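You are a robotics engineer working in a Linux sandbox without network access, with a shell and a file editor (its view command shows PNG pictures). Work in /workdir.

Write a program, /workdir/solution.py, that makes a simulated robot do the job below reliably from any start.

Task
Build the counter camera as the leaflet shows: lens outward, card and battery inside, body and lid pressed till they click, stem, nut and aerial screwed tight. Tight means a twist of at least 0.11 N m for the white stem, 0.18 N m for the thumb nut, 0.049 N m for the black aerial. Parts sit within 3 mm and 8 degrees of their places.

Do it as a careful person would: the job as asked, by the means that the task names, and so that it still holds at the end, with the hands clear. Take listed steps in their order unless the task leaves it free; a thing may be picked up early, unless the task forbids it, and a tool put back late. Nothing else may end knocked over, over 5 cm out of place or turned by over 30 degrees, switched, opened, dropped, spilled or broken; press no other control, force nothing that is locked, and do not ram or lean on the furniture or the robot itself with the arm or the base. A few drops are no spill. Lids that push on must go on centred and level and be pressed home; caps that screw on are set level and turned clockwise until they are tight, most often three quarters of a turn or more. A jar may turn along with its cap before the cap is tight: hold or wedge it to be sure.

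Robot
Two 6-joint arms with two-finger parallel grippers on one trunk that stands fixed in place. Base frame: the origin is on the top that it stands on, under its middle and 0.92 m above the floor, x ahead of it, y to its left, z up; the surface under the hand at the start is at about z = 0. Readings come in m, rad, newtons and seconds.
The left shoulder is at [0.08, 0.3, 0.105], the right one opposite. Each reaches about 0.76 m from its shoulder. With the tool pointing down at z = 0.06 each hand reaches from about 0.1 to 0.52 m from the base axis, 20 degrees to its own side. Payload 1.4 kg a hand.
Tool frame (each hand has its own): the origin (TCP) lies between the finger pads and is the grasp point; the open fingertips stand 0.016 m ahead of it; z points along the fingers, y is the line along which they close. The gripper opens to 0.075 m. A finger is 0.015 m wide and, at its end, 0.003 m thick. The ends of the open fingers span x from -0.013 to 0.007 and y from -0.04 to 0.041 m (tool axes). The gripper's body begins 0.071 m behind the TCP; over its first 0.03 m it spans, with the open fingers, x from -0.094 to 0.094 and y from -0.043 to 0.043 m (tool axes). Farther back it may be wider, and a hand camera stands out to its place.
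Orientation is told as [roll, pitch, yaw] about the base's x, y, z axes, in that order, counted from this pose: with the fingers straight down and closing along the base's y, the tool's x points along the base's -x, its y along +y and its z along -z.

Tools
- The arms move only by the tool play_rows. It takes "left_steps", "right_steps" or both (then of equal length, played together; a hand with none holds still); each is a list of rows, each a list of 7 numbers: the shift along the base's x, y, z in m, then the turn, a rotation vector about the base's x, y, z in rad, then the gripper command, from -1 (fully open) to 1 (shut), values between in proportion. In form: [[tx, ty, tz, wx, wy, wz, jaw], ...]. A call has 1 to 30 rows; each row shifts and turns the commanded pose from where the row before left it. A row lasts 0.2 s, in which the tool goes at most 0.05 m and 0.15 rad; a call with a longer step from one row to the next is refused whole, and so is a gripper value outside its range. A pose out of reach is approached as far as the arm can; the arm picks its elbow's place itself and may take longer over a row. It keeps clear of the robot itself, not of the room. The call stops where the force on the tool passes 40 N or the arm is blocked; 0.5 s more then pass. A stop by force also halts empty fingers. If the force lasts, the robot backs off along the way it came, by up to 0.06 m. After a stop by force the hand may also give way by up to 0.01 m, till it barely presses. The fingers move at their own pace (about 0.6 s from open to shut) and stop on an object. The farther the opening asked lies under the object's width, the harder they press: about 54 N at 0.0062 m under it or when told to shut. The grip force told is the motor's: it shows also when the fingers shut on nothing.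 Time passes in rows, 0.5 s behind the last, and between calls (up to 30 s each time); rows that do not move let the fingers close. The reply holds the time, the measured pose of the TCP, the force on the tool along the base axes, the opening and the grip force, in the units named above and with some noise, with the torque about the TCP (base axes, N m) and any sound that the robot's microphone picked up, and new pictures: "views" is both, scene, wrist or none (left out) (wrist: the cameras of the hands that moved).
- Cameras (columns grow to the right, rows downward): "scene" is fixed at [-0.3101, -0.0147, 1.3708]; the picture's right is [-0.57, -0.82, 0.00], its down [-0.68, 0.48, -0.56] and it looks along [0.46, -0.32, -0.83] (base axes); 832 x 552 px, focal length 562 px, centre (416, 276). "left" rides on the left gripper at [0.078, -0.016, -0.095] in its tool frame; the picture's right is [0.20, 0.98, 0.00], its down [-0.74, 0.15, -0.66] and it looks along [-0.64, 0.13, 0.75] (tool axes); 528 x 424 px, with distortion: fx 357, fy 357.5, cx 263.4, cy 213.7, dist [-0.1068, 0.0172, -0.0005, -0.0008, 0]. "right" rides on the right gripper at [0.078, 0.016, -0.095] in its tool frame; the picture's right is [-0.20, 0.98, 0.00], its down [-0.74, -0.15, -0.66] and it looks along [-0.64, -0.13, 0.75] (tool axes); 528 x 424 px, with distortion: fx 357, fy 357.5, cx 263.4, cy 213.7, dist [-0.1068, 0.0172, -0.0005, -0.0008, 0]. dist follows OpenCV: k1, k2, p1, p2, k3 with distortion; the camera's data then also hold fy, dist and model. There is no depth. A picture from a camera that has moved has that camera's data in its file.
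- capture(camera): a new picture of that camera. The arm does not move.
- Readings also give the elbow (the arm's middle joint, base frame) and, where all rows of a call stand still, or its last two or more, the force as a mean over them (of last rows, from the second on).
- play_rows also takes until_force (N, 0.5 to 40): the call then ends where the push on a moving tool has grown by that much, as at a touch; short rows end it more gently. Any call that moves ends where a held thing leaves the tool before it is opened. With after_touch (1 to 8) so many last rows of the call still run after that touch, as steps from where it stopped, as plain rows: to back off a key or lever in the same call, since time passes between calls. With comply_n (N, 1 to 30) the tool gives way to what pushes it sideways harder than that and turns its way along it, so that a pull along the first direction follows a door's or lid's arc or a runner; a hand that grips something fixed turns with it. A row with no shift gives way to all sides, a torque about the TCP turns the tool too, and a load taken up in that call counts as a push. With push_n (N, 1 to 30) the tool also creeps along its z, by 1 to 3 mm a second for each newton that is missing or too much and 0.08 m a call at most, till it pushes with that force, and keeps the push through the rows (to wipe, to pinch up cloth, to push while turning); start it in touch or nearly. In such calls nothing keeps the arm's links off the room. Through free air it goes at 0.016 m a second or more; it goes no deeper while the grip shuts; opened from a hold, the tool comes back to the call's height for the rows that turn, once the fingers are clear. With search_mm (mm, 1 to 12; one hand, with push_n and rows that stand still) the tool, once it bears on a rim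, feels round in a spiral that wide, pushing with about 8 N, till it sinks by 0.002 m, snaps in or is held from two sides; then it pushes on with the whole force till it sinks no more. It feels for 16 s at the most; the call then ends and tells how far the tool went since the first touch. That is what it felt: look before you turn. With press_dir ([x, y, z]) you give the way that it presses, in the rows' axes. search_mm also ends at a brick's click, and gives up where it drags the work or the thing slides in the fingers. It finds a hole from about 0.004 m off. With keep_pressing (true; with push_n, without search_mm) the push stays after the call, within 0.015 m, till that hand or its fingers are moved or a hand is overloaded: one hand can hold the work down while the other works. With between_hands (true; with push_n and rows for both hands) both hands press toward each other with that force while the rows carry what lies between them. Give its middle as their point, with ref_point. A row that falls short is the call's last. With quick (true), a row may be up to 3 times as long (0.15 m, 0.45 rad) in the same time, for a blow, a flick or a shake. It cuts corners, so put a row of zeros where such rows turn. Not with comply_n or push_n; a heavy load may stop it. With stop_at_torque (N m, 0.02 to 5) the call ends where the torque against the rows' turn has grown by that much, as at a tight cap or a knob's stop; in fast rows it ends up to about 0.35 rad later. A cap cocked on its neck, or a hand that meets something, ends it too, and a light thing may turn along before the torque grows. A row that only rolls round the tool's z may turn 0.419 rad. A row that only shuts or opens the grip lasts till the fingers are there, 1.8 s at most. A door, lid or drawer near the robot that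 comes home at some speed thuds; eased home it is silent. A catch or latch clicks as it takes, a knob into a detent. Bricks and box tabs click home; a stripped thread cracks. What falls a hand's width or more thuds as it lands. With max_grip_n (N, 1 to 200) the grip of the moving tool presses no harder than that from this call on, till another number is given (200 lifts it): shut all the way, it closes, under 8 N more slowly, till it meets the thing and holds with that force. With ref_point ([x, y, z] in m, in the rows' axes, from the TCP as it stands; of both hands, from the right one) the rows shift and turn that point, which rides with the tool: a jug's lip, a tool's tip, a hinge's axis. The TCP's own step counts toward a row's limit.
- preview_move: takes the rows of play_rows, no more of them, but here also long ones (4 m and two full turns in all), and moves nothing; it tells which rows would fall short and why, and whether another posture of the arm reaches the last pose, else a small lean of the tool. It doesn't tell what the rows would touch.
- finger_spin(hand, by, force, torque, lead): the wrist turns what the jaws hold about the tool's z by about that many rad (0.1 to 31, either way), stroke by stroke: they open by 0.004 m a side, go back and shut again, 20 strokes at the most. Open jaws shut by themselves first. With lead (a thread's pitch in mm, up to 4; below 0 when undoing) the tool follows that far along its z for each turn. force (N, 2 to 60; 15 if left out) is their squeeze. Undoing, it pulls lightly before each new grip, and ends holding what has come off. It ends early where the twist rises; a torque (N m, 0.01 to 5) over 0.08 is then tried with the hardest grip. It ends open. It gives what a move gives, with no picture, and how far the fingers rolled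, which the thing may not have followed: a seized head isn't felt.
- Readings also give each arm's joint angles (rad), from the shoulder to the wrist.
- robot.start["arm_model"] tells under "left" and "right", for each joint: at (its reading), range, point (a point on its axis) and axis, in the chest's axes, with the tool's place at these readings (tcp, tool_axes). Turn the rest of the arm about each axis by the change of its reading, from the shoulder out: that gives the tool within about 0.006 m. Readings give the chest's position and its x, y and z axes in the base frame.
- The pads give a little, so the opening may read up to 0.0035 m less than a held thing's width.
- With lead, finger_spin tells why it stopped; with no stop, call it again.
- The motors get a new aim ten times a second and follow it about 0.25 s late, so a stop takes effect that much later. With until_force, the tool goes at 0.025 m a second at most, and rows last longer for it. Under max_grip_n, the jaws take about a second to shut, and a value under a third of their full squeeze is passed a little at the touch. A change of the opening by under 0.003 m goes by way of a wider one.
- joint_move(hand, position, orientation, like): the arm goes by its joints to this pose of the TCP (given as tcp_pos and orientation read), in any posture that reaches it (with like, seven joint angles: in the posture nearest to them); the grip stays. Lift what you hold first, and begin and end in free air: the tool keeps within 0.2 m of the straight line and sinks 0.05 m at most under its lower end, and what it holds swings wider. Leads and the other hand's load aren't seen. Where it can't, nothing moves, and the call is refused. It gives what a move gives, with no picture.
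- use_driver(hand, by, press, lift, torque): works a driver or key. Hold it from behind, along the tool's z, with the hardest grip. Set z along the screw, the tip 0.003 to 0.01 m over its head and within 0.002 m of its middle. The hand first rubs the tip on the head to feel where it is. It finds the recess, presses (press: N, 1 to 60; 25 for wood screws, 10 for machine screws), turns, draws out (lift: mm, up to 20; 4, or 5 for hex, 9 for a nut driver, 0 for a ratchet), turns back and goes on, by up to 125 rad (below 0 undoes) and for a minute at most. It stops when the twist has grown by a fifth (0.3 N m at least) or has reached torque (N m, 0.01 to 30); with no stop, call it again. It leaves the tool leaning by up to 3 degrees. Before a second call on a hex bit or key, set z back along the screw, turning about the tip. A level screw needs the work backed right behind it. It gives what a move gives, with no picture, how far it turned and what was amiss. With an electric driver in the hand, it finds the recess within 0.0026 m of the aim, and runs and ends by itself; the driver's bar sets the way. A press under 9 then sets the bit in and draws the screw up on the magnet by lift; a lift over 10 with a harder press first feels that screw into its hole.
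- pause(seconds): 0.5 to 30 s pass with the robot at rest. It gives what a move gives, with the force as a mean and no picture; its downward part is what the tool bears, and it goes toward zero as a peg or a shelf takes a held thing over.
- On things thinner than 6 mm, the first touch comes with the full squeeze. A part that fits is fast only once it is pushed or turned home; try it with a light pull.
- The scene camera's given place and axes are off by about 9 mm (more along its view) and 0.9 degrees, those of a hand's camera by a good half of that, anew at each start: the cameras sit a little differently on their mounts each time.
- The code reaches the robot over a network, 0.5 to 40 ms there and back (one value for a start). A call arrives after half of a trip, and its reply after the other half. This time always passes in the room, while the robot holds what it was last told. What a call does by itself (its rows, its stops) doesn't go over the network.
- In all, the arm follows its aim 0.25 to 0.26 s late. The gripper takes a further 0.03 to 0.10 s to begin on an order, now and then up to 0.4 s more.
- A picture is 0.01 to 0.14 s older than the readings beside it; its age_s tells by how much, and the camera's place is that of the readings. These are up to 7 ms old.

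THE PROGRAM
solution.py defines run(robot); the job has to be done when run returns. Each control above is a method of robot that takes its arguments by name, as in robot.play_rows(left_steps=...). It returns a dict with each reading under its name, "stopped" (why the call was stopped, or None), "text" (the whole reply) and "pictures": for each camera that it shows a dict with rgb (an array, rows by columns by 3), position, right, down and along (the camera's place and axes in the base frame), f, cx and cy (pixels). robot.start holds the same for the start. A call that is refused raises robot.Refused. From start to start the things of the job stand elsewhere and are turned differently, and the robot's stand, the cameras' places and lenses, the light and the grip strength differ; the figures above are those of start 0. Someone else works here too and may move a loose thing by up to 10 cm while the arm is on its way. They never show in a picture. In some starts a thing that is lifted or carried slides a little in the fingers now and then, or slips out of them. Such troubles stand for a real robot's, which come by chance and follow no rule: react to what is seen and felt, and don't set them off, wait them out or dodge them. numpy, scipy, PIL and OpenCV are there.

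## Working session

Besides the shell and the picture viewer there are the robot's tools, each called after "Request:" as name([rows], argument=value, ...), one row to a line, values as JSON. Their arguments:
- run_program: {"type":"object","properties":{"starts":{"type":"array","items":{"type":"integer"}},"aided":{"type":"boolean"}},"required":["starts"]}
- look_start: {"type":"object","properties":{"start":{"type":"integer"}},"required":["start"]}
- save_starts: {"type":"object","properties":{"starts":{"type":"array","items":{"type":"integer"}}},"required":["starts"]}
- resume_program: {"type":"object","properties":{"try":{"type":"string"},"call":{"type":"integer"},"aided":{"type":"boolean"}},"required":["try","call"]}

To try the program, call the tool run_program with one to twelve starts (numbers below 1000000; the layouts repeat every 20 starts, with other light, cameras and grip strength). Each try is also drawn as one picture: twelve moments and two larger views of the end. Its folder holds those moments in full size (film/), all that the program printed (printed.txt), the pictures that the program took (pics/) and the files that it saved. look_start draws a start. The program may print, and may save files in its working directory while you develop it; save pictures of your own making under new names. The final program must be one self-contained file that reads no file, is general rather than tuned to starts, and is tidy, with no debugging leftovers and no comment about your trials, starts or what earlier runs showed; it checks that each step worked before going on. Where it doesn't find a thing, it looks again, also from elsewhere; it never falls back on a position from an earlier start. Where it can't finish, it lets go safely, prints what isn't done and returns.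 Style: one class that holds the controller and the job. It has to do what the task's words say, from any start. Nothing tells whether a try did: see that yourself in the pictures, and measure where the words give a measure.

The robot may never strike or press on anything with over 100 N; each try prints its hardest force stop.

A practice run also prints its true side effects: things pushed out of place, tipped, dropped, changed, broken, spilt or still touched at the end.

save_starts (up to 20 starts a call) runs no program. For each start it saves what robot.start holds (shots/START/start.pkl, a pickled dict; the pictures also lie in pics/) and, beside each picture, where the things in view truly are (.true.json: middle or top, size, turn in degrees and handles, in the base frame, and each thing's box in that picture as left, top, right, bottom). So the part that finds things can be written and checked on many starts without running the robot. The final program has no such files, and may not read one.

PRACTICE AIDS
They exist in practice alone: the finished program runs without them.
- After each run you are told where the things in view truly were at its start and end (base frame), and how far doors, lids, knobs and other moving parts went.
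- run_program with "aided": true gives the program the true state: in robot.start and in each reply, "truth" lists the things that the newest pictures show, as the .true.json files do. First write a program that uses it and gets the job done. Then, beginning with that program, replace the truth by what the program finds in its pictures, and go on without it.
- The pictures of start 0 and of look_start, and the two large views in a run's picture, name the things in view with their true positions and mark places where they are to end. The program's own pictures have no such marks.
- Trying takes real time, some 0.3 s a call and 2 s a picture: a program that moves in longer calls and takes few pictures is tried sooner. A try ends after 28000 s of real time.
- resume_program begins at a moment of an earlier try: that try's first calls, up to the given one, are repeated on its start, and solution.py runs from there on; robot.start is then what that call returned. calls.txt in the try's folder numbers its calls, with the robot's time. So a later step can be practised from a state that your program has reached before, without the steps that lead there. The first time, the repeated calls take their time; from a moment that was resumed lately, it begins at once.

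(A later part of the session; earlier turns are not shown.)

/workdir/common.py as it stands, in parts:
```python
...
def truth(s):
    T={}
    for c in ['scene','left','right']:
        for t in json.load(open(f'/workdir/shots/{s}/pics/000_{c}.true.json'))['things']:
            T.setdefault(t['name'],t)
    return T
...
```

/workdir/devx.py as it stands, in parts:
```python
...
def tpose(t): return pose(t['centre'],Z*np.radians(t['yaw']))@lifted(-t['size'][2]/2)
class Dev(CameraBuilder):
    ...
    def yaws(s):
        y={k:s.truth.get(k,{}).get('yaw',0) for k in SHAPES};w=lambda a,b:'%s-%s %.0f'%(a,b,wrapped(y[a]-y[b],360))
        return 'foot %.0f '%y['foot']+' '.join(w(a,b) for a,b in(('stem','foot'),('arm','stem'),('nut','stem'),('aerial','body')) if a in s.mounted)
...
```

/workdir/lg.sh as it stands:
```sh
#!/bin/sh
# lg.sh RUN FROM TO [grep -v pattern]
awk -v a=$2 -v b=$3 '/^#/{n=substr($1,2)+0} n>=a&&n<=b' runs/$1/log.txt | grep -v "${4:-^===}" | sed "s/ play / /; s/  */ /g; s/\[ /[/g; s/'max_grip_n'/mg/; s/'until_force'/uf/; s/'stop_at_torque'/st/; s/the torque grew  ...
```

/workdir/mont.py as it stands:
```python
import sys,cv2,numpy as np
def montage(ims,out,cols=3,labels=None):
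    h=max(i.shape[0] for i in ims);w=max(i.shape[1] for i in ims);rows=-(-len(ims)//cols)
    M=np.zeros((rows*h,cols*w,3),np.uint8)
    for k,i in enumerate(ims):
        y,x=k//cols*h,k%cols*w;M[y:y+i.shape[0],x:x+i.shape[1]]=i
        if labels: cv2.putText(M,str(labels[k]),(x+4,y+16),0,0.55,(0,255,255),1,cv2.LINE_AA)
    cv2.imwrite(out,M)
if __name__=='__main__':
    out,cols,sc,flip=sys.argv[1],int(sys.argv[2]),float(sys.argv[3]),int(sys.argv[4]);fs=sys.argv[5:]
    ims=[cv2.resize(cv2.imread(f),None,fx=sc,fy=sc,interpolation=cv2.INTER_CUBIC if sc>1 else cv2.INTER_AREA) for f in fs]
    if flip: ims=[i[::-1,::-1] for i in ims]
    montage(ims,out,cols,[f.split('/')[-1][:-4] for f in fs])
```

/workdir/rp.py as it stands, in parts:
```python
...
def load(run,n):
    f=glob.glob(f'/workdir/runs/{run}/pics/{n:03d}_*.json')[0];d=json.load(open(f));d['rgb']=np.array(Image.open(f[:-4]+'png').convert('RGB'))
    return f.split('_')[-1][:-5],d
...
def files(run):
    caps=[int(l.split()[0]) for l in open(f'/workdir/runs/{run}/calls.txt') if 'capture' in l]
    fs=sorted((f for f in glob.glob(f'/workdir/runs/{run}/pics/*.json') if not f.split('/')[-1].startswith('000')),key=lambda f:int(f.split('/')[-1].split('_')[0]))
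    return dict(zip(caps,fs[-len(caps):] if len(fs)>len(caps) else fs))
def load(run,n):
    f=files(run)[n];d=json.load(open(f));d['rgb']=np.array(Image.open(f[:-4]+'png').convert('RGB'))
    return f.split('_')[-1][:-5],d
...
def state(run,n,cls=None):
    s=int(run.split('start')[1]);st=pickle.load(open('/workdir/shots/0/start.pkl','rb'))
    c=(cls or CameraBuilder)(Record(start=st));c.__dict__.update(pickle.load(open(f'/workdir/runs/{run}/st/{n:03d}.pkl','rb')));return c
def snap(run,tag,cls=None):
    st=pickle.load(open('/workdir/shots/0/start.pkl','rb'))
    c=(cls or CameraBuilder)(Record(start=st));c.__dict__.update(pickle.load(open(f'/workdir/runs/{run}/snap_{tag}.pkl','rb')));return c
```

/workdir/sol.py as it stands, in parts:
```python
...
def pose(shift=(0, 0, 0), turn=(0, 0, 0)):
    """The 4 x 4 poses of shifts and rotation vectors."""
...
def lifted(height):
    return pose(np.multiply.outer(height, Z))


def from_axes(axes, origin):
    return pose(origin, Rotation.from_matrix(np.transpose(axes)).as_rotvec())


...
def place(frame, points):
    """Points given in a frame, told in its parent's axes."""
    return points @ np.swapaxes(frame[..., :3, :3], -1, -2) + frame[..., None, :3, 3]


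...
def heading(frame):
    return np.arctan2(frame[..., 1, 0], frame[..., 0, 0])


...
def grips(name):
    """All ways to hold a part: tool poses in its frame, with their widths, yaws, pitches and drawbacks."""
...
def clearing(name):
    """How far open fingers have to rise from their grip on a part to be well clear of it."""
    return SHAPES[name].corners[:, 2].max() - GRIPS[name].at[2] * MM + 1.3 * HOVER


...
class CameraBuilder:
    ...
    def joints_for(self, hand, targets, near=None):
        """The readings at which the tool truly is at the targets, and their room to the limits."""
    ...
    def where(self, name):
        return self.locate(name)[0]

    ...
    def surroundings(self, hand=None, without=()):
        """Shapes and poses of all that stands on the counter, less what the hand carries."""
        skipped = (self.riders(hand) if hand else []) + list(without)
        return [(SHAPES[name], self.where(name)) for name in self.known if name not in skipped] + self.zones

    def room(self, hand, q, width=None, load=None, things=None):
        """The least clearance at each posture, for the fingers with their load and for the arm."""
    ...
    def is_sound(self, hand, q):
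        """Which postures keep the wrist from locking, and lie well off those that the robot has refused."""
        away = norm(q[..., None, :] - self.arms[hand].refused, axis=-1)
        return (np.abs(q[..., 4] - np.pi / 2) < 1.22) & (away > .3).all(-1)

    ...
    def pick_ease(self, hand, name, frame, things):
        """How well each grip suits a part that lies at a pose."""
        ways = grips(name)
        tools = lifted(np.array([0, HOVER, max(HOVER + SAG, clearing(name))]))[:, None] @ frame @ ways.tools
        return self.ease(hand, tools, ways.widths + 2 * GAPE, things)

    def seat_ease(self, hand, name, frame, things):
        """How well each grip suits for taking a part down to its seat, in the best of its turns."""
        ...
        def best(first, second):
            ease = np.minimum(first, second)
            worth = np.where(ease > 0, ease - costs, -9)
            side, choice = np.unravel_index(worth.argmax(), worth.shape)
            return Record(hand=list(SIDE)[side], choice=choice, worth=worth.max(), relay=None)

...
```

```bash
cd /workdir && W=140 ./lg.sh 028_start52 640 768 " n1 \[" | awk '!/^#/ || /look|heard|STOP|n[2-9] |n1[0-9] /' | cut -c1-140 | sed 's/ leaf:[^ ]*//; s/ boar:[^ ]*//; s/ bloc:[^ ]*//; s/ F\[[^]]*\] M[^ ]*//'
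```

```text
#640 look l left:90/92/0 body:19/91/3w aeri:80/93/2 arm:61/74/4 foot:86/61/2 stem:62/82/1 nut:20/59/0!
#646 l n4 [450.9 178.5 76.1] w13.0 g19 
#647 r n15 [318.4 -374.9 235.6] w75.0 g0 
#648 l n14 [308.5 49.8 241.2] w13.0 g18 
#649 look l lid:34/96/4 aeri:55/98/1
#650 r n15 [281.4 -26.4 200.3] w75.0 g0 
#651 look r righ:103/87/0 body:88/81/4 arm:60/76/1 lid:32/73/5 aeri:28/92/2 foot:85/70/2 nut:52/74/3 stem:45/97/0
#652 r n14 [314.8 -1.6 205.6] w75.0 g0 
#653 look l lid:34/93/1 aeri:54/90/0
#654 look r righ:103/97/0 body:92/85/2 arm:18/50/0! aeri:20/95/1 lid:31/84/0 foot:78/78/1 nut:50/76/2
#655 l n6 [305.5 53.8 217.4] w13.0 g18 
#657 look l body:14/76/0 lid:58/79/4 aeri:51/98/0 nut:11/86/1
#658 look r righ:103/96/0 body:89/86/0 arm:26/61/0! lid:29/66/0 aeri:23/82/2 foot:79/76/1 nut:50/86/1 stem:20/35/0
#659 l n2 [307.1 55 214.2] w13.0 g18 
#663 look l body:14/83/0 lid:58/83/3 aeri:49/97/0 nut:9/83/0
#664 look r righ:103/97/0 body:82/87/1 arm:23/56/0! lid:30/79/1 aeri:23/100/1w foot:78/80/0 nut:50/85/0 stem:19/36
#668 l n4 [307.4 51.9 209.9] w13.0 g18 
FEEL 667 aerial [-0.7 -0 14.5 -5.2 -0.1 4.9] True 1 -> [0.2 0.4 7.4]
#669 l n2 [307.4 52.2 209.2] w13.0 g18 {uf: 12} 
#670 look l body:20/78/2 lid:66/82/4 aeri:44/95/2w nut:12/79/1
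#671 look r righ:103/97/0 body:78/83/0 arm:26/73/1 lid:23/77/0 aeri:21/100/4 foot:79/77/1 nut:50/87/0 stem:20/25/0
#673 look l body:18/84/3 lid:60/87/12 aeri:48/97/0 nut:16/90/1
#674 look r righ:103/96/0 body:85/85/0 arm:29/41/0! lid:26/69/1 aeri:22/86/3 foot:79/79/0 nut:50/85/0 stem:19/21/0
#676 look l body:18/88/1 lid:62/88/2 aeri:48/93/0 nut:14/82/4
#677 look r righ:103/96/0 body:87/81/0 arm:26/57/0! lid:29/79/1 aeri:22/100/3w foot:79/78/0 nut:50/86/0 stem:20/25
#680 look l body:15/86/1 lid:56/84/1 aeri:47/95/1w nut:16/84/3
SLID 681 aerial [0.6 -1.1 -3.3 33.1 10.3 -2 ]
#681 look r righ:103/96/0 body:86/84/0 arm:26/53/0! lid:28/84/0 aeri:22/95/2w foot:79/78/0 nut:50/88/0 stem:20/20/
#685 l n4 [306.9 52.3 210.7] w13.0 g19 
FEEL 684 aerial [1 0.2 14.3 2.3 -0 -3 ] True 1 -> [1.1 -0.4 7.3]
#686 l n2 [307 52.2 209.4] w13.0 g19 {uf: 12} 
#687 look l body:21/85/1 lid:66/80/2 aeri:42/95/3w nut:10/66/0!
#688 look r righ:103/97/0 body:78/86/0 arm:26/65/0 lid:23/80/0 aeri:21/76/5 foot:79/79/0 nut:50/87/0 stem:20/25/0!
#690 look r righ:103/96/0 body:88/85/0 arm:42/70/0w lid:28/83/1 aeri:23/82/1 foot:79/76/0 nut:50/88/0 stem:52/71/7
#691 r n9 [317.1 2.6 191.4] w75.0 g0 
#692 look l body:31/18/17! lid:59/87/10w aeri:46/93/1 nut:15/77/0
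#693 look r righ:103/93/0 body:103/84/3w arm:38/70/0 lid:27/80/1 aeri:29/89/0 foot:64/89/7 nut:52/78/
#697 look l body:19/60/3! lid:57/87/14 aeri:47/91/1
SLID 698 aerial [-0.8 -3.3 -7.5 -80.1 33.7 -74.3]
#698 look r righ:103/91/0 body:100/91/0 arm:39/70/1 lid:29/82/1 aeri:35/88/9w foot:62/85/0 nut:51/7
#699 l n2 [306.6 51.3 221.7] w13.0 g19 
SLID 702 aerial [2.5 -0.3 8.5 52.7 -52.3 63.3]
#702 look l body:10/90/7 lid:56/83/0 aeri:54/94/3w
SLID 703 aerial [-2.1 3 -0.8 26.9 18.5 0.7]
#703 look r righ:103/92/0 body:94/90/2w arm:38/69/0 aeri:28/92/15 lid:28/77/2 foot:62/83/3 nut:51/76/
#704 l n2 [309.9 53.8 215.2] w13.0 g18 
#708 l n4 [310.6 52.4 210 ] w13.0 g18 
#709 l n4 [309.9 52.4 209.3] w13.0 g18 
#710 l n3 [309 52.3 208.8] w13.0 g18 
FEEL 707 aerial [-0.8 1 13.4 -3 3.3 -5.5] False 3 -> [-0.5 2.2 8.6]
#711 l n4 [310.3 51.4 215.8] w13.0 g19 
#712 look l body:12/89/3 lid:54/85/7 aeri:50/96/0
#713 look r righ:103/93/0 body:94/91/1 arm:38/68/0 lid:25/81/0 aeri:31/80/1 foot:64/85/2 nut:51/68/0 
#718 look l body:14/91/0 lid:59/87/2 aeri:48/93/1
SLID 719 aerial [-2 -4.4 -8.9 -85.8 48.5 -83.3]
#719 look r righ:103/94/0 body:100/89/1 arm:40/74/0 lid:28/84/0 aeri:34/85/1w foot:64/79/1 nut:51/72/
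#720 l n2 [306.7 53.8 224.9] w13.0 g18 
SLID 724 aerial [2.8 1.7 9.7 67.9 -60.7 83.7]
#724 look l body:9/86/5 lid:55/83/1 aeri:53/96/3w
#725 look r righ:103/92/0 body:97/89/3w arm:38/72/0 aeri:27/88/12w lid:30/80/2 foot:64/71/1 nut:51/65
#726 l n3 [309.8 55.9 216.6] w13.0 g19 
#728 l n4 [309.3 54.3 210.3] w13.0 g18 
#729 l n4 [308 54.4 209.4] w13.0 g18 
#730 l n3 [307.6 54.5 208.9] w13.0 g18 
FEEL 727 aerial [-1 -0.7 14.8 0.1 -2.7 0.2] False 3 -> [-0 -0.3 8.6]
#731 l n4 [308.7 54.2 217.4] w13.0 g18 
#732 look r righ:103/91/0 body:96/93/0 arm:35/72/0 lid:26/78/1 aeri:29/86/2 foot:64/82/1 nut:52/75/0 
#733 r n7 [312.3 13 167.2] w75.0 g0 
#734 look l body:11/94/2 lid:55/89/2 aeri:48/91/2
#735 look r righ:103/92/0 body:92/89/1 arm:43/79/0 aeri:26/84/3 lid:41/85/2 foot:63/74/3 nut:51/80/0 stem:38/81/0
#739 look l body:16/84/0 lid:61/82/2 aeri:47/91/4
#740 look r righ:103/93/0 body:93/81/0 arm:41/75/1 lid:42/80/0 aeri:26/80/2 foot:63/82/2 nut:51/76/0 stem:39/79/0
#744 look l body:20/86/0 lid:64/78/2 aeri:45/93/2 nut:10/88/2
#745 look r righ:103/93/0 body:88/87/0 arm:43/79/0 lid:41/78/0 aeri:27/81/2 foot:63/75/1 nut:51/77/0 stem:39/79/0
#747 l n4 [307.2 51.5 210.1] w13.0 g18 
#748 l n5 [306.5 51.6 209.5] w13.0 g18 
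#749 l n3 [306.2 52.2 208.9] w13.0 g19 
FEEL 746 aerial [1.3 0.9 14.4 2.7 1.1 -0.5] True 3 -> [1.9 2.1 8.4]
#750 l n9 [307.1 51.6 209.9] w13.0 g18 {uf: 12} 
#751 look l body:20/91/1 lid:67/76/3 aeri:43/95/2 nut:9/86/1
SLID 752 aerial [0.1 -2.6 -4.2 -52.9 8.5 -38 ]
#752 look r righ:103/93/0 body:80/93/0 arm:42/74/1 lid:41/77/0 aeri:31/93/3w foot:63/82/2 nut:51/80/0 stem:39/82/0
#754 l n8 [307.3 51.3 277.3] w20.3 g0 
#755 look l left:93/90/0 aeri:49/32/2w!
#756 look r righ:103/80/0 body:77/76/0 arm:41/78/1 lid:41/78/1 aeri:37/2/0! foot:63/83/2 nut:51/74/0 stem:39/84/0
#757 r n21 [319.3 -374.1 234.9] w75.0 g0 heard: thud
HEARD 757 ['thud'] 2
#758 l n4 [308.5 53.9 272.5] w20.3 g0 
#760 r n13 [216.3 -53.5 228.6] w75.0 g0 
#761 look l left:93/91/0 lid:18/94/0 aeri:69/11/1!
#762 look r righ:103/97/0 body:136/90/8 arm:25/55/0! lid:66/82/2 aeri:81/9/0! nut:29/96/2
#763 l n7 [308.5 53.3 204.8] w25.0 g0 {uf: 15} 
#764 l n7 [307 52.6 206 ] w25.0 g0 
PRINT Setback: the fingers missed the aerial
=== snapshot back766 call 766 cpu256
#767 l n4 [308 50.9 236.5] w0.0 g27 
#768 r n13 [318.9 -375.9 236.2] w75.0 g0 
```

```bash
cd /workdir && R=runs/028_start52; python3 mont.py v/m.png 3 .55 0 $R/ov_670.jpg $R/ov_671.jpg $R/ov_698.jpg $R/ov_751.jpg $R/ov_752.jpg $R/ov_756.jpg; grep -h "^FEEL.*aerial" runs/02[68]*/log.txt | sed 's/  */ /g' | cut -c1-120
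```

```text
FEEL 697 aerial [-0.2 1.2 13.9 0.6 1.6 7.3] True 1 -> [-0.2 1.3 8.3]
FEEL 758 aerial [-0.2 0.1 13.8 3.2 1.6 -2.5] True 1 -> [-0.3 0.6 8.4]
FEEL 790 aerial [-0.5 -0.4 14.4 9.2 6.6 1.9] True 2 -> [-2.1 1.5 3.7]
FEEL 560 aerial [ 0.5 0.2 14.5 3.6 1.6 5.7] True 2 -> [0.2 2. 3.1]
FEEL 723 aerial [-0.7 0.1 15.3 1.8 0.4 2.9] True 2 -> [-1.7 -0.4 4.3]
FEEL 579 aerial [-0. -0.2 14.3 1.1 2.5 1.3] False 3 -> [ 0.5 -0.7 8.9]
FEEL 597 aerial [ 0.5 1.3 14.2 -0.1 0.4 1.7] True 2 -> [-0.9 0.8 3.1]
FEEL 623 aerial [-1. -0.6 15.4 2.5 0.5 2.3] True 2 -> [ 0.4 -1. 5. ]
FEEL 582 aerial [ 0.3 -0. 13.9 -2. 2.9 -5.2] True 2 -> [ 1. -0.7 3.3]
FEEL 644 aerial [ 0.4 0.2 13.4 3.3 0.2 0.3] True 2 -> [-0.1 -0.1 5.2]
FEEL 667 aerial [-0.7 -0. 14.5 -5.2 -0.1 4.9] True 1 -> [0.2 0.4 7.4]
FEEL 684 aerial [ 1. 0.2 14.3 2.3 -0. -3. ] True 1 -> [ 1.1 -0.4 7.3]
FEEL 707 aerial [-0.8 1. 13.4 -3. 3.3 -5.5] False 3 -> [-0.5 2.2 8.6]
FEEL 727 aerial [-1. -0.7 14.8 0.1 -2.7 0.2] False 3 -> [-0. -0.3 8.6]
FEEL 746 aerial [ 1.3 0.9 14.4 2.7 1.1 -0.5] True 3 -> [1.9 2.1 8.4]
FEEL 809 aerial [ 0.1 -0.2 14.9 0.5 1.4 -1.2] True 1 -> [-0.2 0. 7.5]
FEEL 549 aerial [-0.2 -0.7 13.9 -8.9 2.3 2.9] True 1 -> [-0.1 0.2 6.8]
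```

View /workdir/v/m.png

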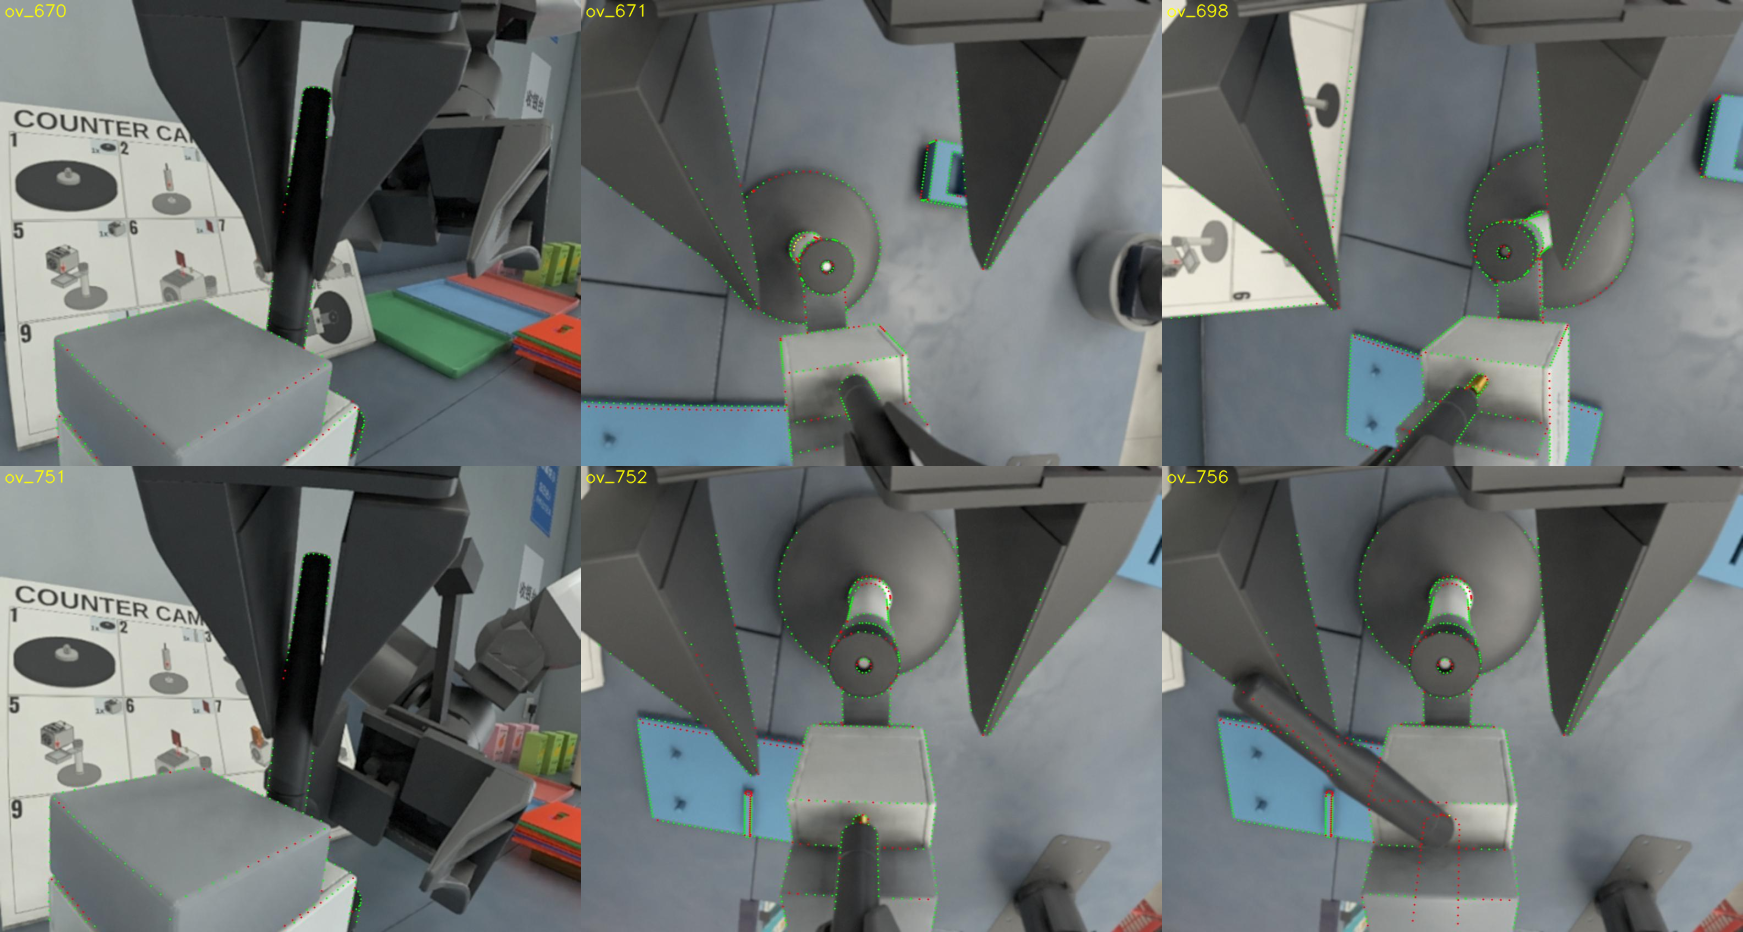

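```bash
cd /workdir && cat > cmp.py <<'E'
from rp import *
run,name,a,b=sys.argv[1],sys.argv[2],int(sys.argv[3]),int(sys.argv[4])
F=files(run)
for n in sorted(F):
    if a<=n<=b:
        c=state(run,n);on=SEATS[name].on;t=c.truth
        if name not in t:continue
        Tb=tpose(t[on]);
        if on=='body':Tb=Tb@pose((0,-0e-3,0))
        seat=Tb@pose(np.multiply(SEATS[name].at,MM));mid=SHAPES[name].middle*(0,0,1)
        true=place(inv(seat),np.array([t[name]['centre']]))[0]-mid
        bel=place(inv(c.seat(name))@c.where(name),mid[None])[0]-mid
        g=gap(c.seat(name),c.where(name))*1e3
        print(n,F[n].split('_')[-1][0],'true mid',true*1e3,t[name]['tilt'],'bel mid(before)',bel*1e3,'base',g[:3],g[3:5])
E
python3 cmp.py 028_start52 aerial 648 757; python3 -c "
from rp import *
c=state('028_start52',751);print(c.truth['aerial'],c.truth['body'])"
```

```text
649 l true mid [-1.9  4.7 42.3] 0 bel mid(before) [-2.1  1.6 40.8] base [-2.1  1.6 40.8] [1.  0.5]
651 r true mid [-1.   4.4 42.3] 0 bel mid(before) [-0.9  4.7 41.9] base [ 0.2  3.7 41.9] [-22. -24.]
653 l true mid [-1.   4.4 42.3] 0 bel mid(before) [-0.8  4.9 40.2] base [-0.5  4.9 40.2] [ 0.6 -5.6]
654 r true mid [-1.   4.4 42.3] 0 bel mid(before) [-0.9  5.1 40.7] base [-0.6  5.  40.7] [-1.7 -6.3]
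657 l true mid [-1.  -0.7 20.3] 1 bel mid(before) [ 0.3 -0.  18.6] base [ 0.1  0.1 18.6] [2.6 4.6]
658 r true mid [-1.  -0.7 20.3] 1 bel mid(before) [ 0.2 -0.  18.9] base [ 0.   0.1 18.9] [2.7 3.4]
663 l true mid [-2.  -0.4 18.3] 1 bel mid(before) [-0.9  0.  16.7] base [-0.9  0.1 16.7] [1.5 0.5]
664 r true mid [-2.  -0.4 18.3] 1 bel mid(before) [-1.1  0.1 17. ] base [-1.1  0.2 17. ] [1.6 0.1]
670 l true mid [-0.4  2.3 11.3] 2 bel mid(before) [0.  0.6 6.7] base [-0.   0.3  6.7] [-6.4  1.1]
671 r true mid [-0.4  2.3 11.3] 2 bel mid(before) [-0.6  4.1  9.5] base [0.  2.4 9.5] [-38.5 -13.3]
673 l true mid [ 0.4  1.1 16.3] 2 bel mid(before) [ 0.4  2.3 15.4] base [ 0.9  0.7 15.4] [-37.3 -11.3]
674 r true mid [ 0.4  1.1 16.3] 2 bel mid(before) [ 0.5  2.6 15.9] base [ 1.7  0.1 16. ] [-59.1 -26.7]
676 l true mid [-1.  -0.7 16.3] 0 bel mid(before) [ 0.2  0.6 15.7] base [ 0.3  0.1 15.7] [-10.8  -3. ]
677 r true mid [-1.  -0.7 16.3] 0 bel mid(before) [-0.2  0.7 15.5] base [ 0.1 -0.1 15.5] [-19.3  -8.1]
680 l true mid [-3.5  1.9 18.3] 4 bel mid(before) [-0.6 -0.3 14.3] base [-0.5 -0.3 14.3] [ 1.  -1.5]
681 r true mid [-3.5  1.9 18.3] 4 bel mid(before) [-3.1  3.4 16.5] base [-1.7  0.7 16.6] [-61.6 -32. ]
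687 l true mid [-0.4  2.3 11.3] 2 bel mid(before) [ 0.8 -0.   5.9] base [0.9 0.  5.9] [ 0.3 -2. ]
688 r true mid [-0.4  2.3 11.3] 2 bel mid(before) [0.  3.1 9. ] base [0.5 1.9 9.1] [-28.3 -11.3]
690 r true mid [-0.8  0.3 18.3] 2 bel mid(before) [ 0.3  1.3 16.5] base [ 0.7  0.1 16.5] [-27.5  -9.7]
692 l true mid [-0.8  0.3 18.3] 2 bel mid(before) [ 8.4 -4.  16.4] base [ 8.4 -4.1 16.4] [-3.3 -0.5]
693 r true mid [-0.8  0.3 18.3] 2 bel mid(before) [ 1.   1.  17.8] base [ 1.2  0.2 17.8] [-19.4  -4.3]
697 l true mid [-3.2 -1.2 18.3] 0 bel mid(before) [ 1.4 -1.3 16.8] base [ 1.5 -1.5 16.8] [-5.8 -3.2]
698 r true mid [-3.2 -1.2 18.3] 0 bel mid(before) [-1.  -1.6 17.7] base [-1.1 -1.7 17.7] [-2.6  0.8]
702 l true mid [-0.6  1.3 23.3] 6 bel mid(before) [-0.2  1.1 14.8] base [-0.4  1.3 14.8] [4.4 3.1]
703 r true mid [ 0.4  1.1 23.3] 6 bel mid(before) [ 2.   0.2 23.2] base [ 4.1  2.9 23.3] [ 59.4 -50.7]
712 l true mid [-3.3  2.9 17.3] 1 bel mid(before) [-1.4  3.  15.7] base [-1.8  3.5 15.7] [11.1  8.3]
713 r true mid [-3.3  2.9 17.3] 1 bel mid(before) [-2.8  3.3 16.6] base [-2.6  3.  16.6] [-7.2 -3.7]
718 l true mid [-1.4 -2.6 18.3] 1 bel mid(before) [-0.6 -1.4 17. ] base [-0.6 -1.3 17. ] [1.9 1.5]
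719 r true mid [-1.4 -2.6 18.3] 1 bel mid(before) [-1.2 -1.5 17.2] base [-1.3 -1.5 17.2] [1.3 2.8]
724 l true mid [-1.  -0.7 26.3] 6 bel mid(before) [-1.8 -0.9 15.3] base [-1.7 -0.8 15.3] [ 3. -1.]
725 r true mid [-1.  -0.7 26.3] 6 bel mid(before) [-0.  -0.9 25.3] base [ 2.5  2.4 25.5] [ 73.8 -62.3]
732 r true mid [-2.  -0.4 19.3] 1 bel mid(before) [-1.1  0.4 17.1] base [-1.   0.4 17.1] [ 0.8 -2.2]
734 l true mid [-2.  -0.4 19.3] 1 bel mid(before) [-1.1  0.8 16.8] base [-1.4  1.1 16.8] [6.8 6.4]
735 r true mid [-2.  -0.4 19.3] 1 bel mid(before) [-1.5  0.5 17.1] base [-1.5  0.9 17.2] [10.7  0.6]
739 l true mid [ 0.9 -1.1 19.3] 0 bel mid(before) [ 1.5 -0.5 16.8] base [ 1.6 -0.6 16.8] [-2.4 -1.5]
740 r true mid [ 0.9 -1.1 19.3] 0 bel mid(before) [ 1.4 -0.5 17.3] base [ 1.4 -0.6 17.3] [-2.5  0.2]
744 l true mid [ 0.9 -1.1 15.3] 0 bel mid(before) [ 1.9 -0.2 14. ] base [ 1.9 -0.4 14. ] [-5.  -1.1]
745 r true mid [ 0.9 -1.1 15.3] 0 bel mid(before) [ 2.1  0.1 14.2] base [ 2.1 -0.1 14.2] [-4.5 -0.8]
751 l true mid [ 0.4  1.1 11.3] 2 bel mid(before) [1.3 2.5 9.5] base [0.9 3.3 9.5] [18.5  8.9]
752 r true mid [ 0.4  1.1 11.3] 2 bel mid(before) [ 0.8  2.6 10.2] base [ 0.3  3.4 10.3] [20.3 10.6]
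755 l true mid [-21.3  38.4 -20.7] 71 bel mid(before) [-0.  0.  4.] base [-0.  0.  4.] [-0.  0.]
756 r true mid [-21.3  38.4 -20.7] 71 bel mid(before) [-0.  0.  4.] base [0. 0. 4.] [0. 0.]
{'name': 'black aerial', 'centre': [0.319, 0.056, 0.219], 'size': [0.014, 0.014, 0.088], 'yaw': -49.0, 'tilt': 2, 'foot_top_z': [0.175, 0.263]} {'name': 'white camera body', 'centre': [0.313, 0.086, 0.139], 'size': [0.056, 0.076, 0.072], 'yaw': -168.0, 'tilt': 0, 'foot_top_z': [0.103, 0.175]}
```

```bash
cd /workdir && cat > why.py <<'E'
from rp import *
run,tag,name=sys.argv[1:4]
c=snap(run,tag);print(c.where(name)[:3,3]*1e3,heading(c.where(name))/DEG,c.truth[name],c.trust[name])
g=grips(name);things=c.surroundings(without=[name])
for h in SIDE:
    tools=lifted(np.array([0,HOVER,max(HOVER+SAG,clearing(name))]))[:,None]@c.where(name)@g.tools
    q,m=c.joints_for(h,tools);se=c.seat_ease(h,name,c.seat(name),things);pe=c.pick_ease(h,name,c.where(name),things)
    for k in range(len(g.yaws)):
        if m[:,k].min()>-.1:
            tips,arm=c.room(h,q[:,k],min(g.widths[k]+2*GAPE,OPEN),np.zeros((0,3)),things)
            lo,hi=c.arms[h].limits;j=np.minimum(q[:,k]-lo,hi-q[:,k]).min(0).argmin()
            print(h[0],'yaw %.0f p %.0f'%(g.yaws[k]/DEG,g.pitches[k]/DEG),'marg %.2f j%d'%(m[:,k].min(),j),'sound',c.is_sound(h,q[:,k]).all()*1,'tips %.0f arm %.0f'%(tips.min()*1e3,arm.min()*1e3),'pick %.2f seat %.2f'%(pe[k],se[k]))
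E
python3 why.py 028_start81 lid lid; python3 why.py 028_start52 lid lid | awk 'NR==1 || $(NF-2)>-.9'
```

```text
[102.  -15.9   0.1] 110.85515737814752 {'name': 'grey lid', 'centre': [0.112, -0.016, 0.012], 'size': [0.056, 0.05, 0.023], 'yaw': 112.0, 'tilt': 0, 'foot_top_z': [0.0, 0.023]} 4
l yaw 90 p -30 marg 0.24 j3 sound 1 tips -45 arm -90 pick -11.05 seat -1.00
l yaw 270 p -30 marg 0.53 j3 sound 1 tips 6 arm -32 pick -3.09 seat -1.00
l yaw 180 p -15 marg 0.09 j3 sound 1 tips 7 arm -18 pick -1.87 seat -0.21
l yaw 90 p -15 marg 0.36 j3 sound 1 tips -36 arm -92 pick -8.97 seat -1.00
l yaw 270 p -15 marg 0.52 j3 sound 1 tips 7 arm -1 pick -0.50 seat -1.00
l yaw 180 p 0 marg 0.41 j3 sound 1 tips 2 arm -26 pick -2.57 seat -1.00
l yaw 90 p 0 marg 0.45 j3 sound 1 tips -22 arm -68 pick -6.08 seat -1.00
l yaw 270 p 0 marg 0.38 j5 sound 1 tips 8 arm -5 pick -0.86 seat -1.00
l yaw 180 p 10 marg 0.62 j3 sound 1 tips -7 arm -28 pick -2.74 seat -0.75
l yaw 90 p 10 marg 0.49 j3 sound 1 tips -10 arm -41 pick -3.84 seat -0.56
l yaw 270 p 10 marg 0.28 j5 sound 1 tips 7 arm -19 pick -1.99 seat -0.56
l yaw 180 p 20 marg 0.82 j3 sound 1 tips -15 arm -29 pick -3.57 seat -0.26
l yaw 90 p 20 marg 0.51 j3 sound 1 tips 2 arm -24 pick -2.40 seat 0.22
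l yaw 270 p 20 marg 0.17 j5 sound 1 tips 6 arm -47 pick -4.28 seat 0.22
l yaw 180 p 30 marg 0.74 j2 sound 1 tips -19 arm -26 pick -4.56 seat 0.18
l yaw 90 p 30 marg 0.51 j3 sound 1 tips 6 arm -6 pick -0.86 seat 0.96
l yaw 270 p 30 marg 0.05 j5 sound 1 tips -5 arm -71 pick -6.34 seat 0.96
l yaw 180 p 40 marg 0.56 j2 sound 1 tips -20 arm -35 pick -4.84 seat 0.57
l yaw 90 p 40 marg 0.47 j5 sound 1 tips 5 arm 1 pick -0.32 seat 1.00
l yaw 270 p 40 marg -0.09 j5 sound 1 tips -15 arm -94 pick -0.55 seat 1.00
l yaw 180 p 50 marg 0.38 j2 sound 1 tips -20 arm -29 pick -4.89 seat 0.94
l yaw 90 p 50 marg 0.32 j5 sound 1 tips 5 arm -20 pick -2.06 seat 1.00
l yaw 180 p 60 marg 0.20 j2 sound 1 tips -20 arm -22 pick -4.86 seat 1.00
l yaw 90 p 60 marg 0.12 j5 sound 1 tips 5 arm -40 pick -3.76 seat 1.00
l yaw 180 p 70 marg 0.04 j2 sound 1 tips -20 arm -46 pick -0.02 seat 1.00
r yaw 0 p -30 marg 0.01 j3 sound 1 tips -20 arm -67 pick -0.18 seat -1.00
r yaw 90 p -30 marg 0.51 j5 sound 1 tips -45 arm -47 pick -11.05 seat -1.00
r yaw 270 p -30 marg 0.20 j3 sound 1 tips 6 arm -40 pick -3.73 seat -1.00
r yaw 0 p -15 marg 0.26 j3 sound 1 tips -20 arm -59 pick -5.28 seat -1.00
r yaw 90 p -15 marg 0.36 j5 sound 1 tips -36 arm -90 pick -8.97 seat -1.00
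r yaw 270 p -15 marg 0.37 j3 sound 1 tips 7 arm -29 pick -2.81 seat -1.00
r yaw 0 p 0 marg 0.50 j3 sound 1 tips -19 arm -45 pick -4.53 seat -1.00
r yaw 90 p 0 marg 0.19 j5 sound 1 tips -22 arm -56 pick -5.48 seat -1.00
r yaw 270 p 0 marg 0.52 j3 sound 1 tips 8 arm -39 pick -3.65 seat -1.00
r yaw 0 p 10 marg 0.67 j3 sound 1 tips -20 arm -30 pick -4.92 seat -1.00
r yaw 90 p 10 marg 0.08 j5 sound 1 tips -10 arm -38 pick -3.60 seat -1.00
r yaw 270 p 10 marg 0.60 j3 sound 1 tips 7 arm -32 pick -3.05 seat -1.00
r yaw 0 p 20 marg 0.82 j2 sound 1 tips -17 arm -14 pick -4.23 seat 0.30
r yaw 90 p 20 marg -0.04 j5 sound 1 tips 2 arm -24 pick -0.37 seat -1.00
r yaw 270 p 20 marg 0.67 j3 sound 1 tips 6 arm -34 pick -3.25 seat -1.00
r yaw 0 p 30 marg 0.66 j2 sound 1 tips -7 arm -10 pick -1.67 seat 1.00
r yaw 270 p 30 marg 0.73 j3 sound 1 tips -5 arm -56 pick -5.08 seat -1.00
r yaw 0 p 40 marg 0.51 j2 sound 1 tips 4 arm 2 pick -0.19 seat 1.00
r yaw 270 p 40 marg 0.71 j5 sound 1 tips -15 arm -85 pick -7.45 seat -1.00
r yaw 0 p 50 marg 0.36 j2 sound 1 tips 5 arm 2 pick -0.23 seat 1.00
r yaw 270 p 50 marg 0.60 j5 sound 1 tips -22 arm -74 pick -6.60 seat -1.00
r yaw 0 p 60 marg 0.21 j2 sound 1 tips 5 arm -22 pick -2.24 seat 1.00
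r yaw 270 p 60 marg 0.46 j5 sound 1 tips -28 arm -47 pick -7.00 seat -1.00
r yaw 0 p 70 marg 0.06 j2 sound 1 tips 6 arm -46 pick -4.21 seat 1.00
r yaw 270 p 70 marg 0.25 j5 sound 1 tips -32 arm -47 pick -8.01 seat -1.00
[554.7 -91.4  -0. ] 98.27230763054376 {'name': 'grey lid', 'centre': [0.151, 0.081, 0.012], 'size': [0.056, 0.05, 0.023], 'yaw': 180.0, 'tilt': 0, 'foot_top_z': [0.0, 0.023]} 3
```

```bash
cd /workdir && for r in runs/026* runs/028*; do grep "^    foot\|^    lid" $r/log.txt | sed 's/[][,]/ /g' | awk '{printf "%s %d %d | ", $1, $2-$9, $3-$10}'; echo; done; W=150 ./lg.sh 028_start53 504 517 | sed 's/ F\[[^]]*\] M[^ ]*//' | cut -c1-220;  W=150 ./lg.sh 028_start81 198 230 " n1 " | sed 's/ F\[[^]]*\] M[^ ]*//' | cut -c1-200; grep -h "left the tool" runs/0*/log.txt | cut -c1-260
```

```text
foot -1 -6 | lid -4 -6 | 
foot -6 1 | lid -3 1 | 
foot -2 0 | lid 0 -3 | 
lid 3 -7 | foot 3 -6 | 
lid 1 2 | foot 1 2 | 
foot -6 2 | lid -6 3 | 
foot -9 -3 | lid 211 409 | 
foot -1 1 | lid -2 2 | 
foot -10 1 | lid -11 -1 | 
foot -14 -3 | lid -16 -2 | 
foot 4 3 | lid 4 0 | 
foot -12 -3 | lid 405 -168 | 
foot -4 0 | lid -3 1 | 
foot 3 1 | lid 3 0 | 
foot -4 0 | lid -3 0 | 
lid -11 -1 | foot -10 -4 | 
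#504 look l left:104/93/0 body:186/78/1 arm:60/77/0 foot:39/82/0 nut:52/67/0 card:22/68/0 stem:37/94/0 bloc:74/84/1 lid:41/89/13
DONE card [181 -59 166] y14 | true [187, -60, 166] -166.0 0 rise -0.0 foot 101 stem-foot 121 arm-stem 151 nut-stem -127
PICK 504 right battery yaw 270 pitch 40
#505 l n16 [326.2 368.6 237 ] w75.2 g0 
#506 r n30 [299.3 83.5 78.8] w30.0 g0 
#507 r n1 [299.2 83.4 78.9] w30.0 g0 
#508 r n1 [298.9 83.7 79.1] w49.9 g0 
#509 look r righ:98/97/0 boar:247/61/3w batt:56/100/3 foot:43/79/3
#510 r n1 [297.4 83.9 78.6] w49.9 g0 
#511 r n3 [298.3 83.7 54.6] w49.9 g0 {uf: 15} 
#512 look r righ:98/98/0 boar:217/59/0 batt:65/96/1 foot:38/80/2
#513 r n1 [297.2 83.4 50.3] w49.9 g0 
#514 r n1 [297.6 83.7 49.8] w33.5 g29 {mg: 30} 
#515 r n4 [297.1 83.2 80.9] w33.5 g29 
#516 r n14 [257.7 -69.8 293.8] w2.3 g0 heard: thud | STOP 10 (right): the held thing left the tool; cm
HEARD 516 ['thud'] 1
PRINT Setback: the battery slipped out of the fingers
#517 r n8 [191.6 -199.6 138.4] w0.0 g45 
#198 r n7 [342.9 18.8 143.3] w32.1 g0 
DONE stem [341 16 72] y-0 | true [350, 20, 73] -164.0 0 rise 0.0 foot -90 stem-foot -74
=== snapshot arm call 198 cpu60
bearing -105
PICK 198 left arm yaw 300 pitch -30
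MOVED 199 arm [0.22, 0.256, 0.015] 95.0 [0.169, 0.223, 0.007] 99.0 0
#199 l n21 [168.9 255.2 49 ] w75.0 g0 
#201 look l left:94/94/0 arm:102/21/6! boar:42/87/2
ADOPT 201 arm [160 222 7] y98 | true [169, 223, 7] 99.0 0 merit 0.91
PRINT Setback: the arm was not where it had been seen
=== snapshot back201 call 201 cpu77
#202 l n7 [225.6 259.6 102.7] w41.8 g0 
#204 look l left:106/96/0 boar:178/72/2 arm:134/96/2
PICK 204 left arm yaw 270 pitch 0
#205 l n12 [176.5 224.8 34.6] w75.1 g0 
#207 look l left:106/96/0 arm:127/94/1 boar:179/66/0
#209 l n3 [177.6 224.7 9.5] w64.9 g0 {uf: 15} 
#210 look l left:106/91/0 arm:136/91/0 boar:140/54/1
#213 l n4 [176.6 224.8 38.6] w48.6 g32 
#215 l n8 [185 234.5 41.9] w48.6 g32 
#216 look l arm:109/77/1 boar:106/78/0
#217 l n4 [185.8 234.7 8 ] w48.6 g33 {uf: 10} 
#219 l n3 [185.5 234.5 32.9] w55.5 g0 
PICK 219 left arm yaw 90 pitch 20
#220 l n30 [150.4 191.3 36.3] w55.5 g0 
#222 look l left:99/94/0 arm:91/91/1w boar:12/82/0 lid:13/85/0 bloc:65/96/0 nut:51/86/0 card:29/82/5
#224 l n3 [148.2 189.4 10.6] w42.3 g0 {uf: 15} 
#225 look l left:99/92/0 arm:96/88/0 boar:13/97/0 bloc:48/95/0 nut:51/77/0 card:28/91/5
#228 l n4 [144.8 189.6 41.3] w0.0 g4 STOP 4 (left): the held thing left the tool; cm
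PRINT Setback: the arm slipped out of the fingers
=== snapshot back228 call 228 cpu96
#229 l n7 [278.7 234.4 135 ] w0.0 g4 
#230 join l n0 [279.5 235.2 134.8] w0.0 g4 
#139 t228 play_r l n18 [266.7  45.3  81.9] F[-1. -0.  0.] M-0.04 w0.1 g21  stopped in row 18 (left hand): the held thing left the tool; the commanded pose is now the measured one
#352 t536 play l n18 [321.   45.2 134. ] F[ 2. -2.  1.] M-0.07 w11.5 g0 {'stop_at_torque': 0.27} STOP 4 (left): the held thing left the tool; cm
#272 t483 play l n12 [350.8  12.5 184.5] F[-1.  1. -1.] M-0.03 w0.0 g39  STOP 9 (left): the held thing left the tool; cm
#416 t624 play l n18 [247.6  11.1 133.4] F[ 0.  1. -0.] M-0.06 w12.6 g0 {'stop_at_torque': 0.27} STOP 9 (left): the held thing left the tool; cm
#1000 t1406 play r n1 [366.1  57.1 202.7] F[0. 1. 1.] M0.06 w0.0 g3 {'max_grip_n': 20} stops so far: 1 | STOP 1 (right): the held thing left the tool; cm
#164 t289 play l n1 [166.8 109.8   9.6] F[-1. -0.  0.] M0.02 w0.0 g37 {'max_grip_n': 40} STOP 1 (left): the held thing left the tool; cm
#516 t749 play r n14 [257.7 -69.8 293.8] F[-3. -1. -4.] M-0.07 w2.3 g0  heard: thud | STOP 10 (right): the held thing left the tool; cm
#228 t398 play l n4 [144.8 189.6  41.3] F[-0.  0.  1.] M0.02 w0.0 g4  STOP 4 (left): the held thing left the tool; cm
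```

```bash
cd /workdir && python3 - <<'E'
from rp import *
run='028_start53';F=files(run);best=[]
c=state(run,max(F));o=c.truth['battery'];print(o)
for n in F:
    if n>517:
        d=json.load(open(F[n]));T=from_axes([d['right'],d['down'],d['along']],d['position']);p=place(inv(T),np.array([o['centre']]))[0]
        uv=p[:2]/p[2]*d['f']+(d['cx'],d['cy'])
        if p[2]>0 and 70<uv[0]<460 and 50<uv[1]<200:best.append((norm(p),n,uv))
ims=[]
for r,n,uv in sorted(best,key=lambda b:b[0])[:12]:
    im=load(run,n)[1]['rgb'];im=np.pad(im,((80,80),(80,80),(0,0)));u,v=uv.astype(int)+80;ims.append(cv2.resize(im[v-70:v+70,u-70:u+70,::-1],None,fx=2,fy=2,interpolation=cv2.INTER_CUBIC)[::-1,::-1])
for n in(509,512):
    im=load(run,n)[1]['rgb'];ims.append(cv2.resize(im[:300,130:430,::-1],(280,280))[::-1,::-1])
ims+=[ims[0]*0]*(-len(ims)%5)
cv2.imwrite('v/m.png',np.vstack([np.hstack(ims[i:i+5]) for i in range(0,len(ims),5)]))
E
```

```text
{'name': 'orange battery', 'centre': [0.487, 0.129, 0.009], 'size': [0.034, 0.018, 0.057], 'yaw': 137.0, 'tilt': 90, 'foot_top_z': [0.0, 0.018]}
```

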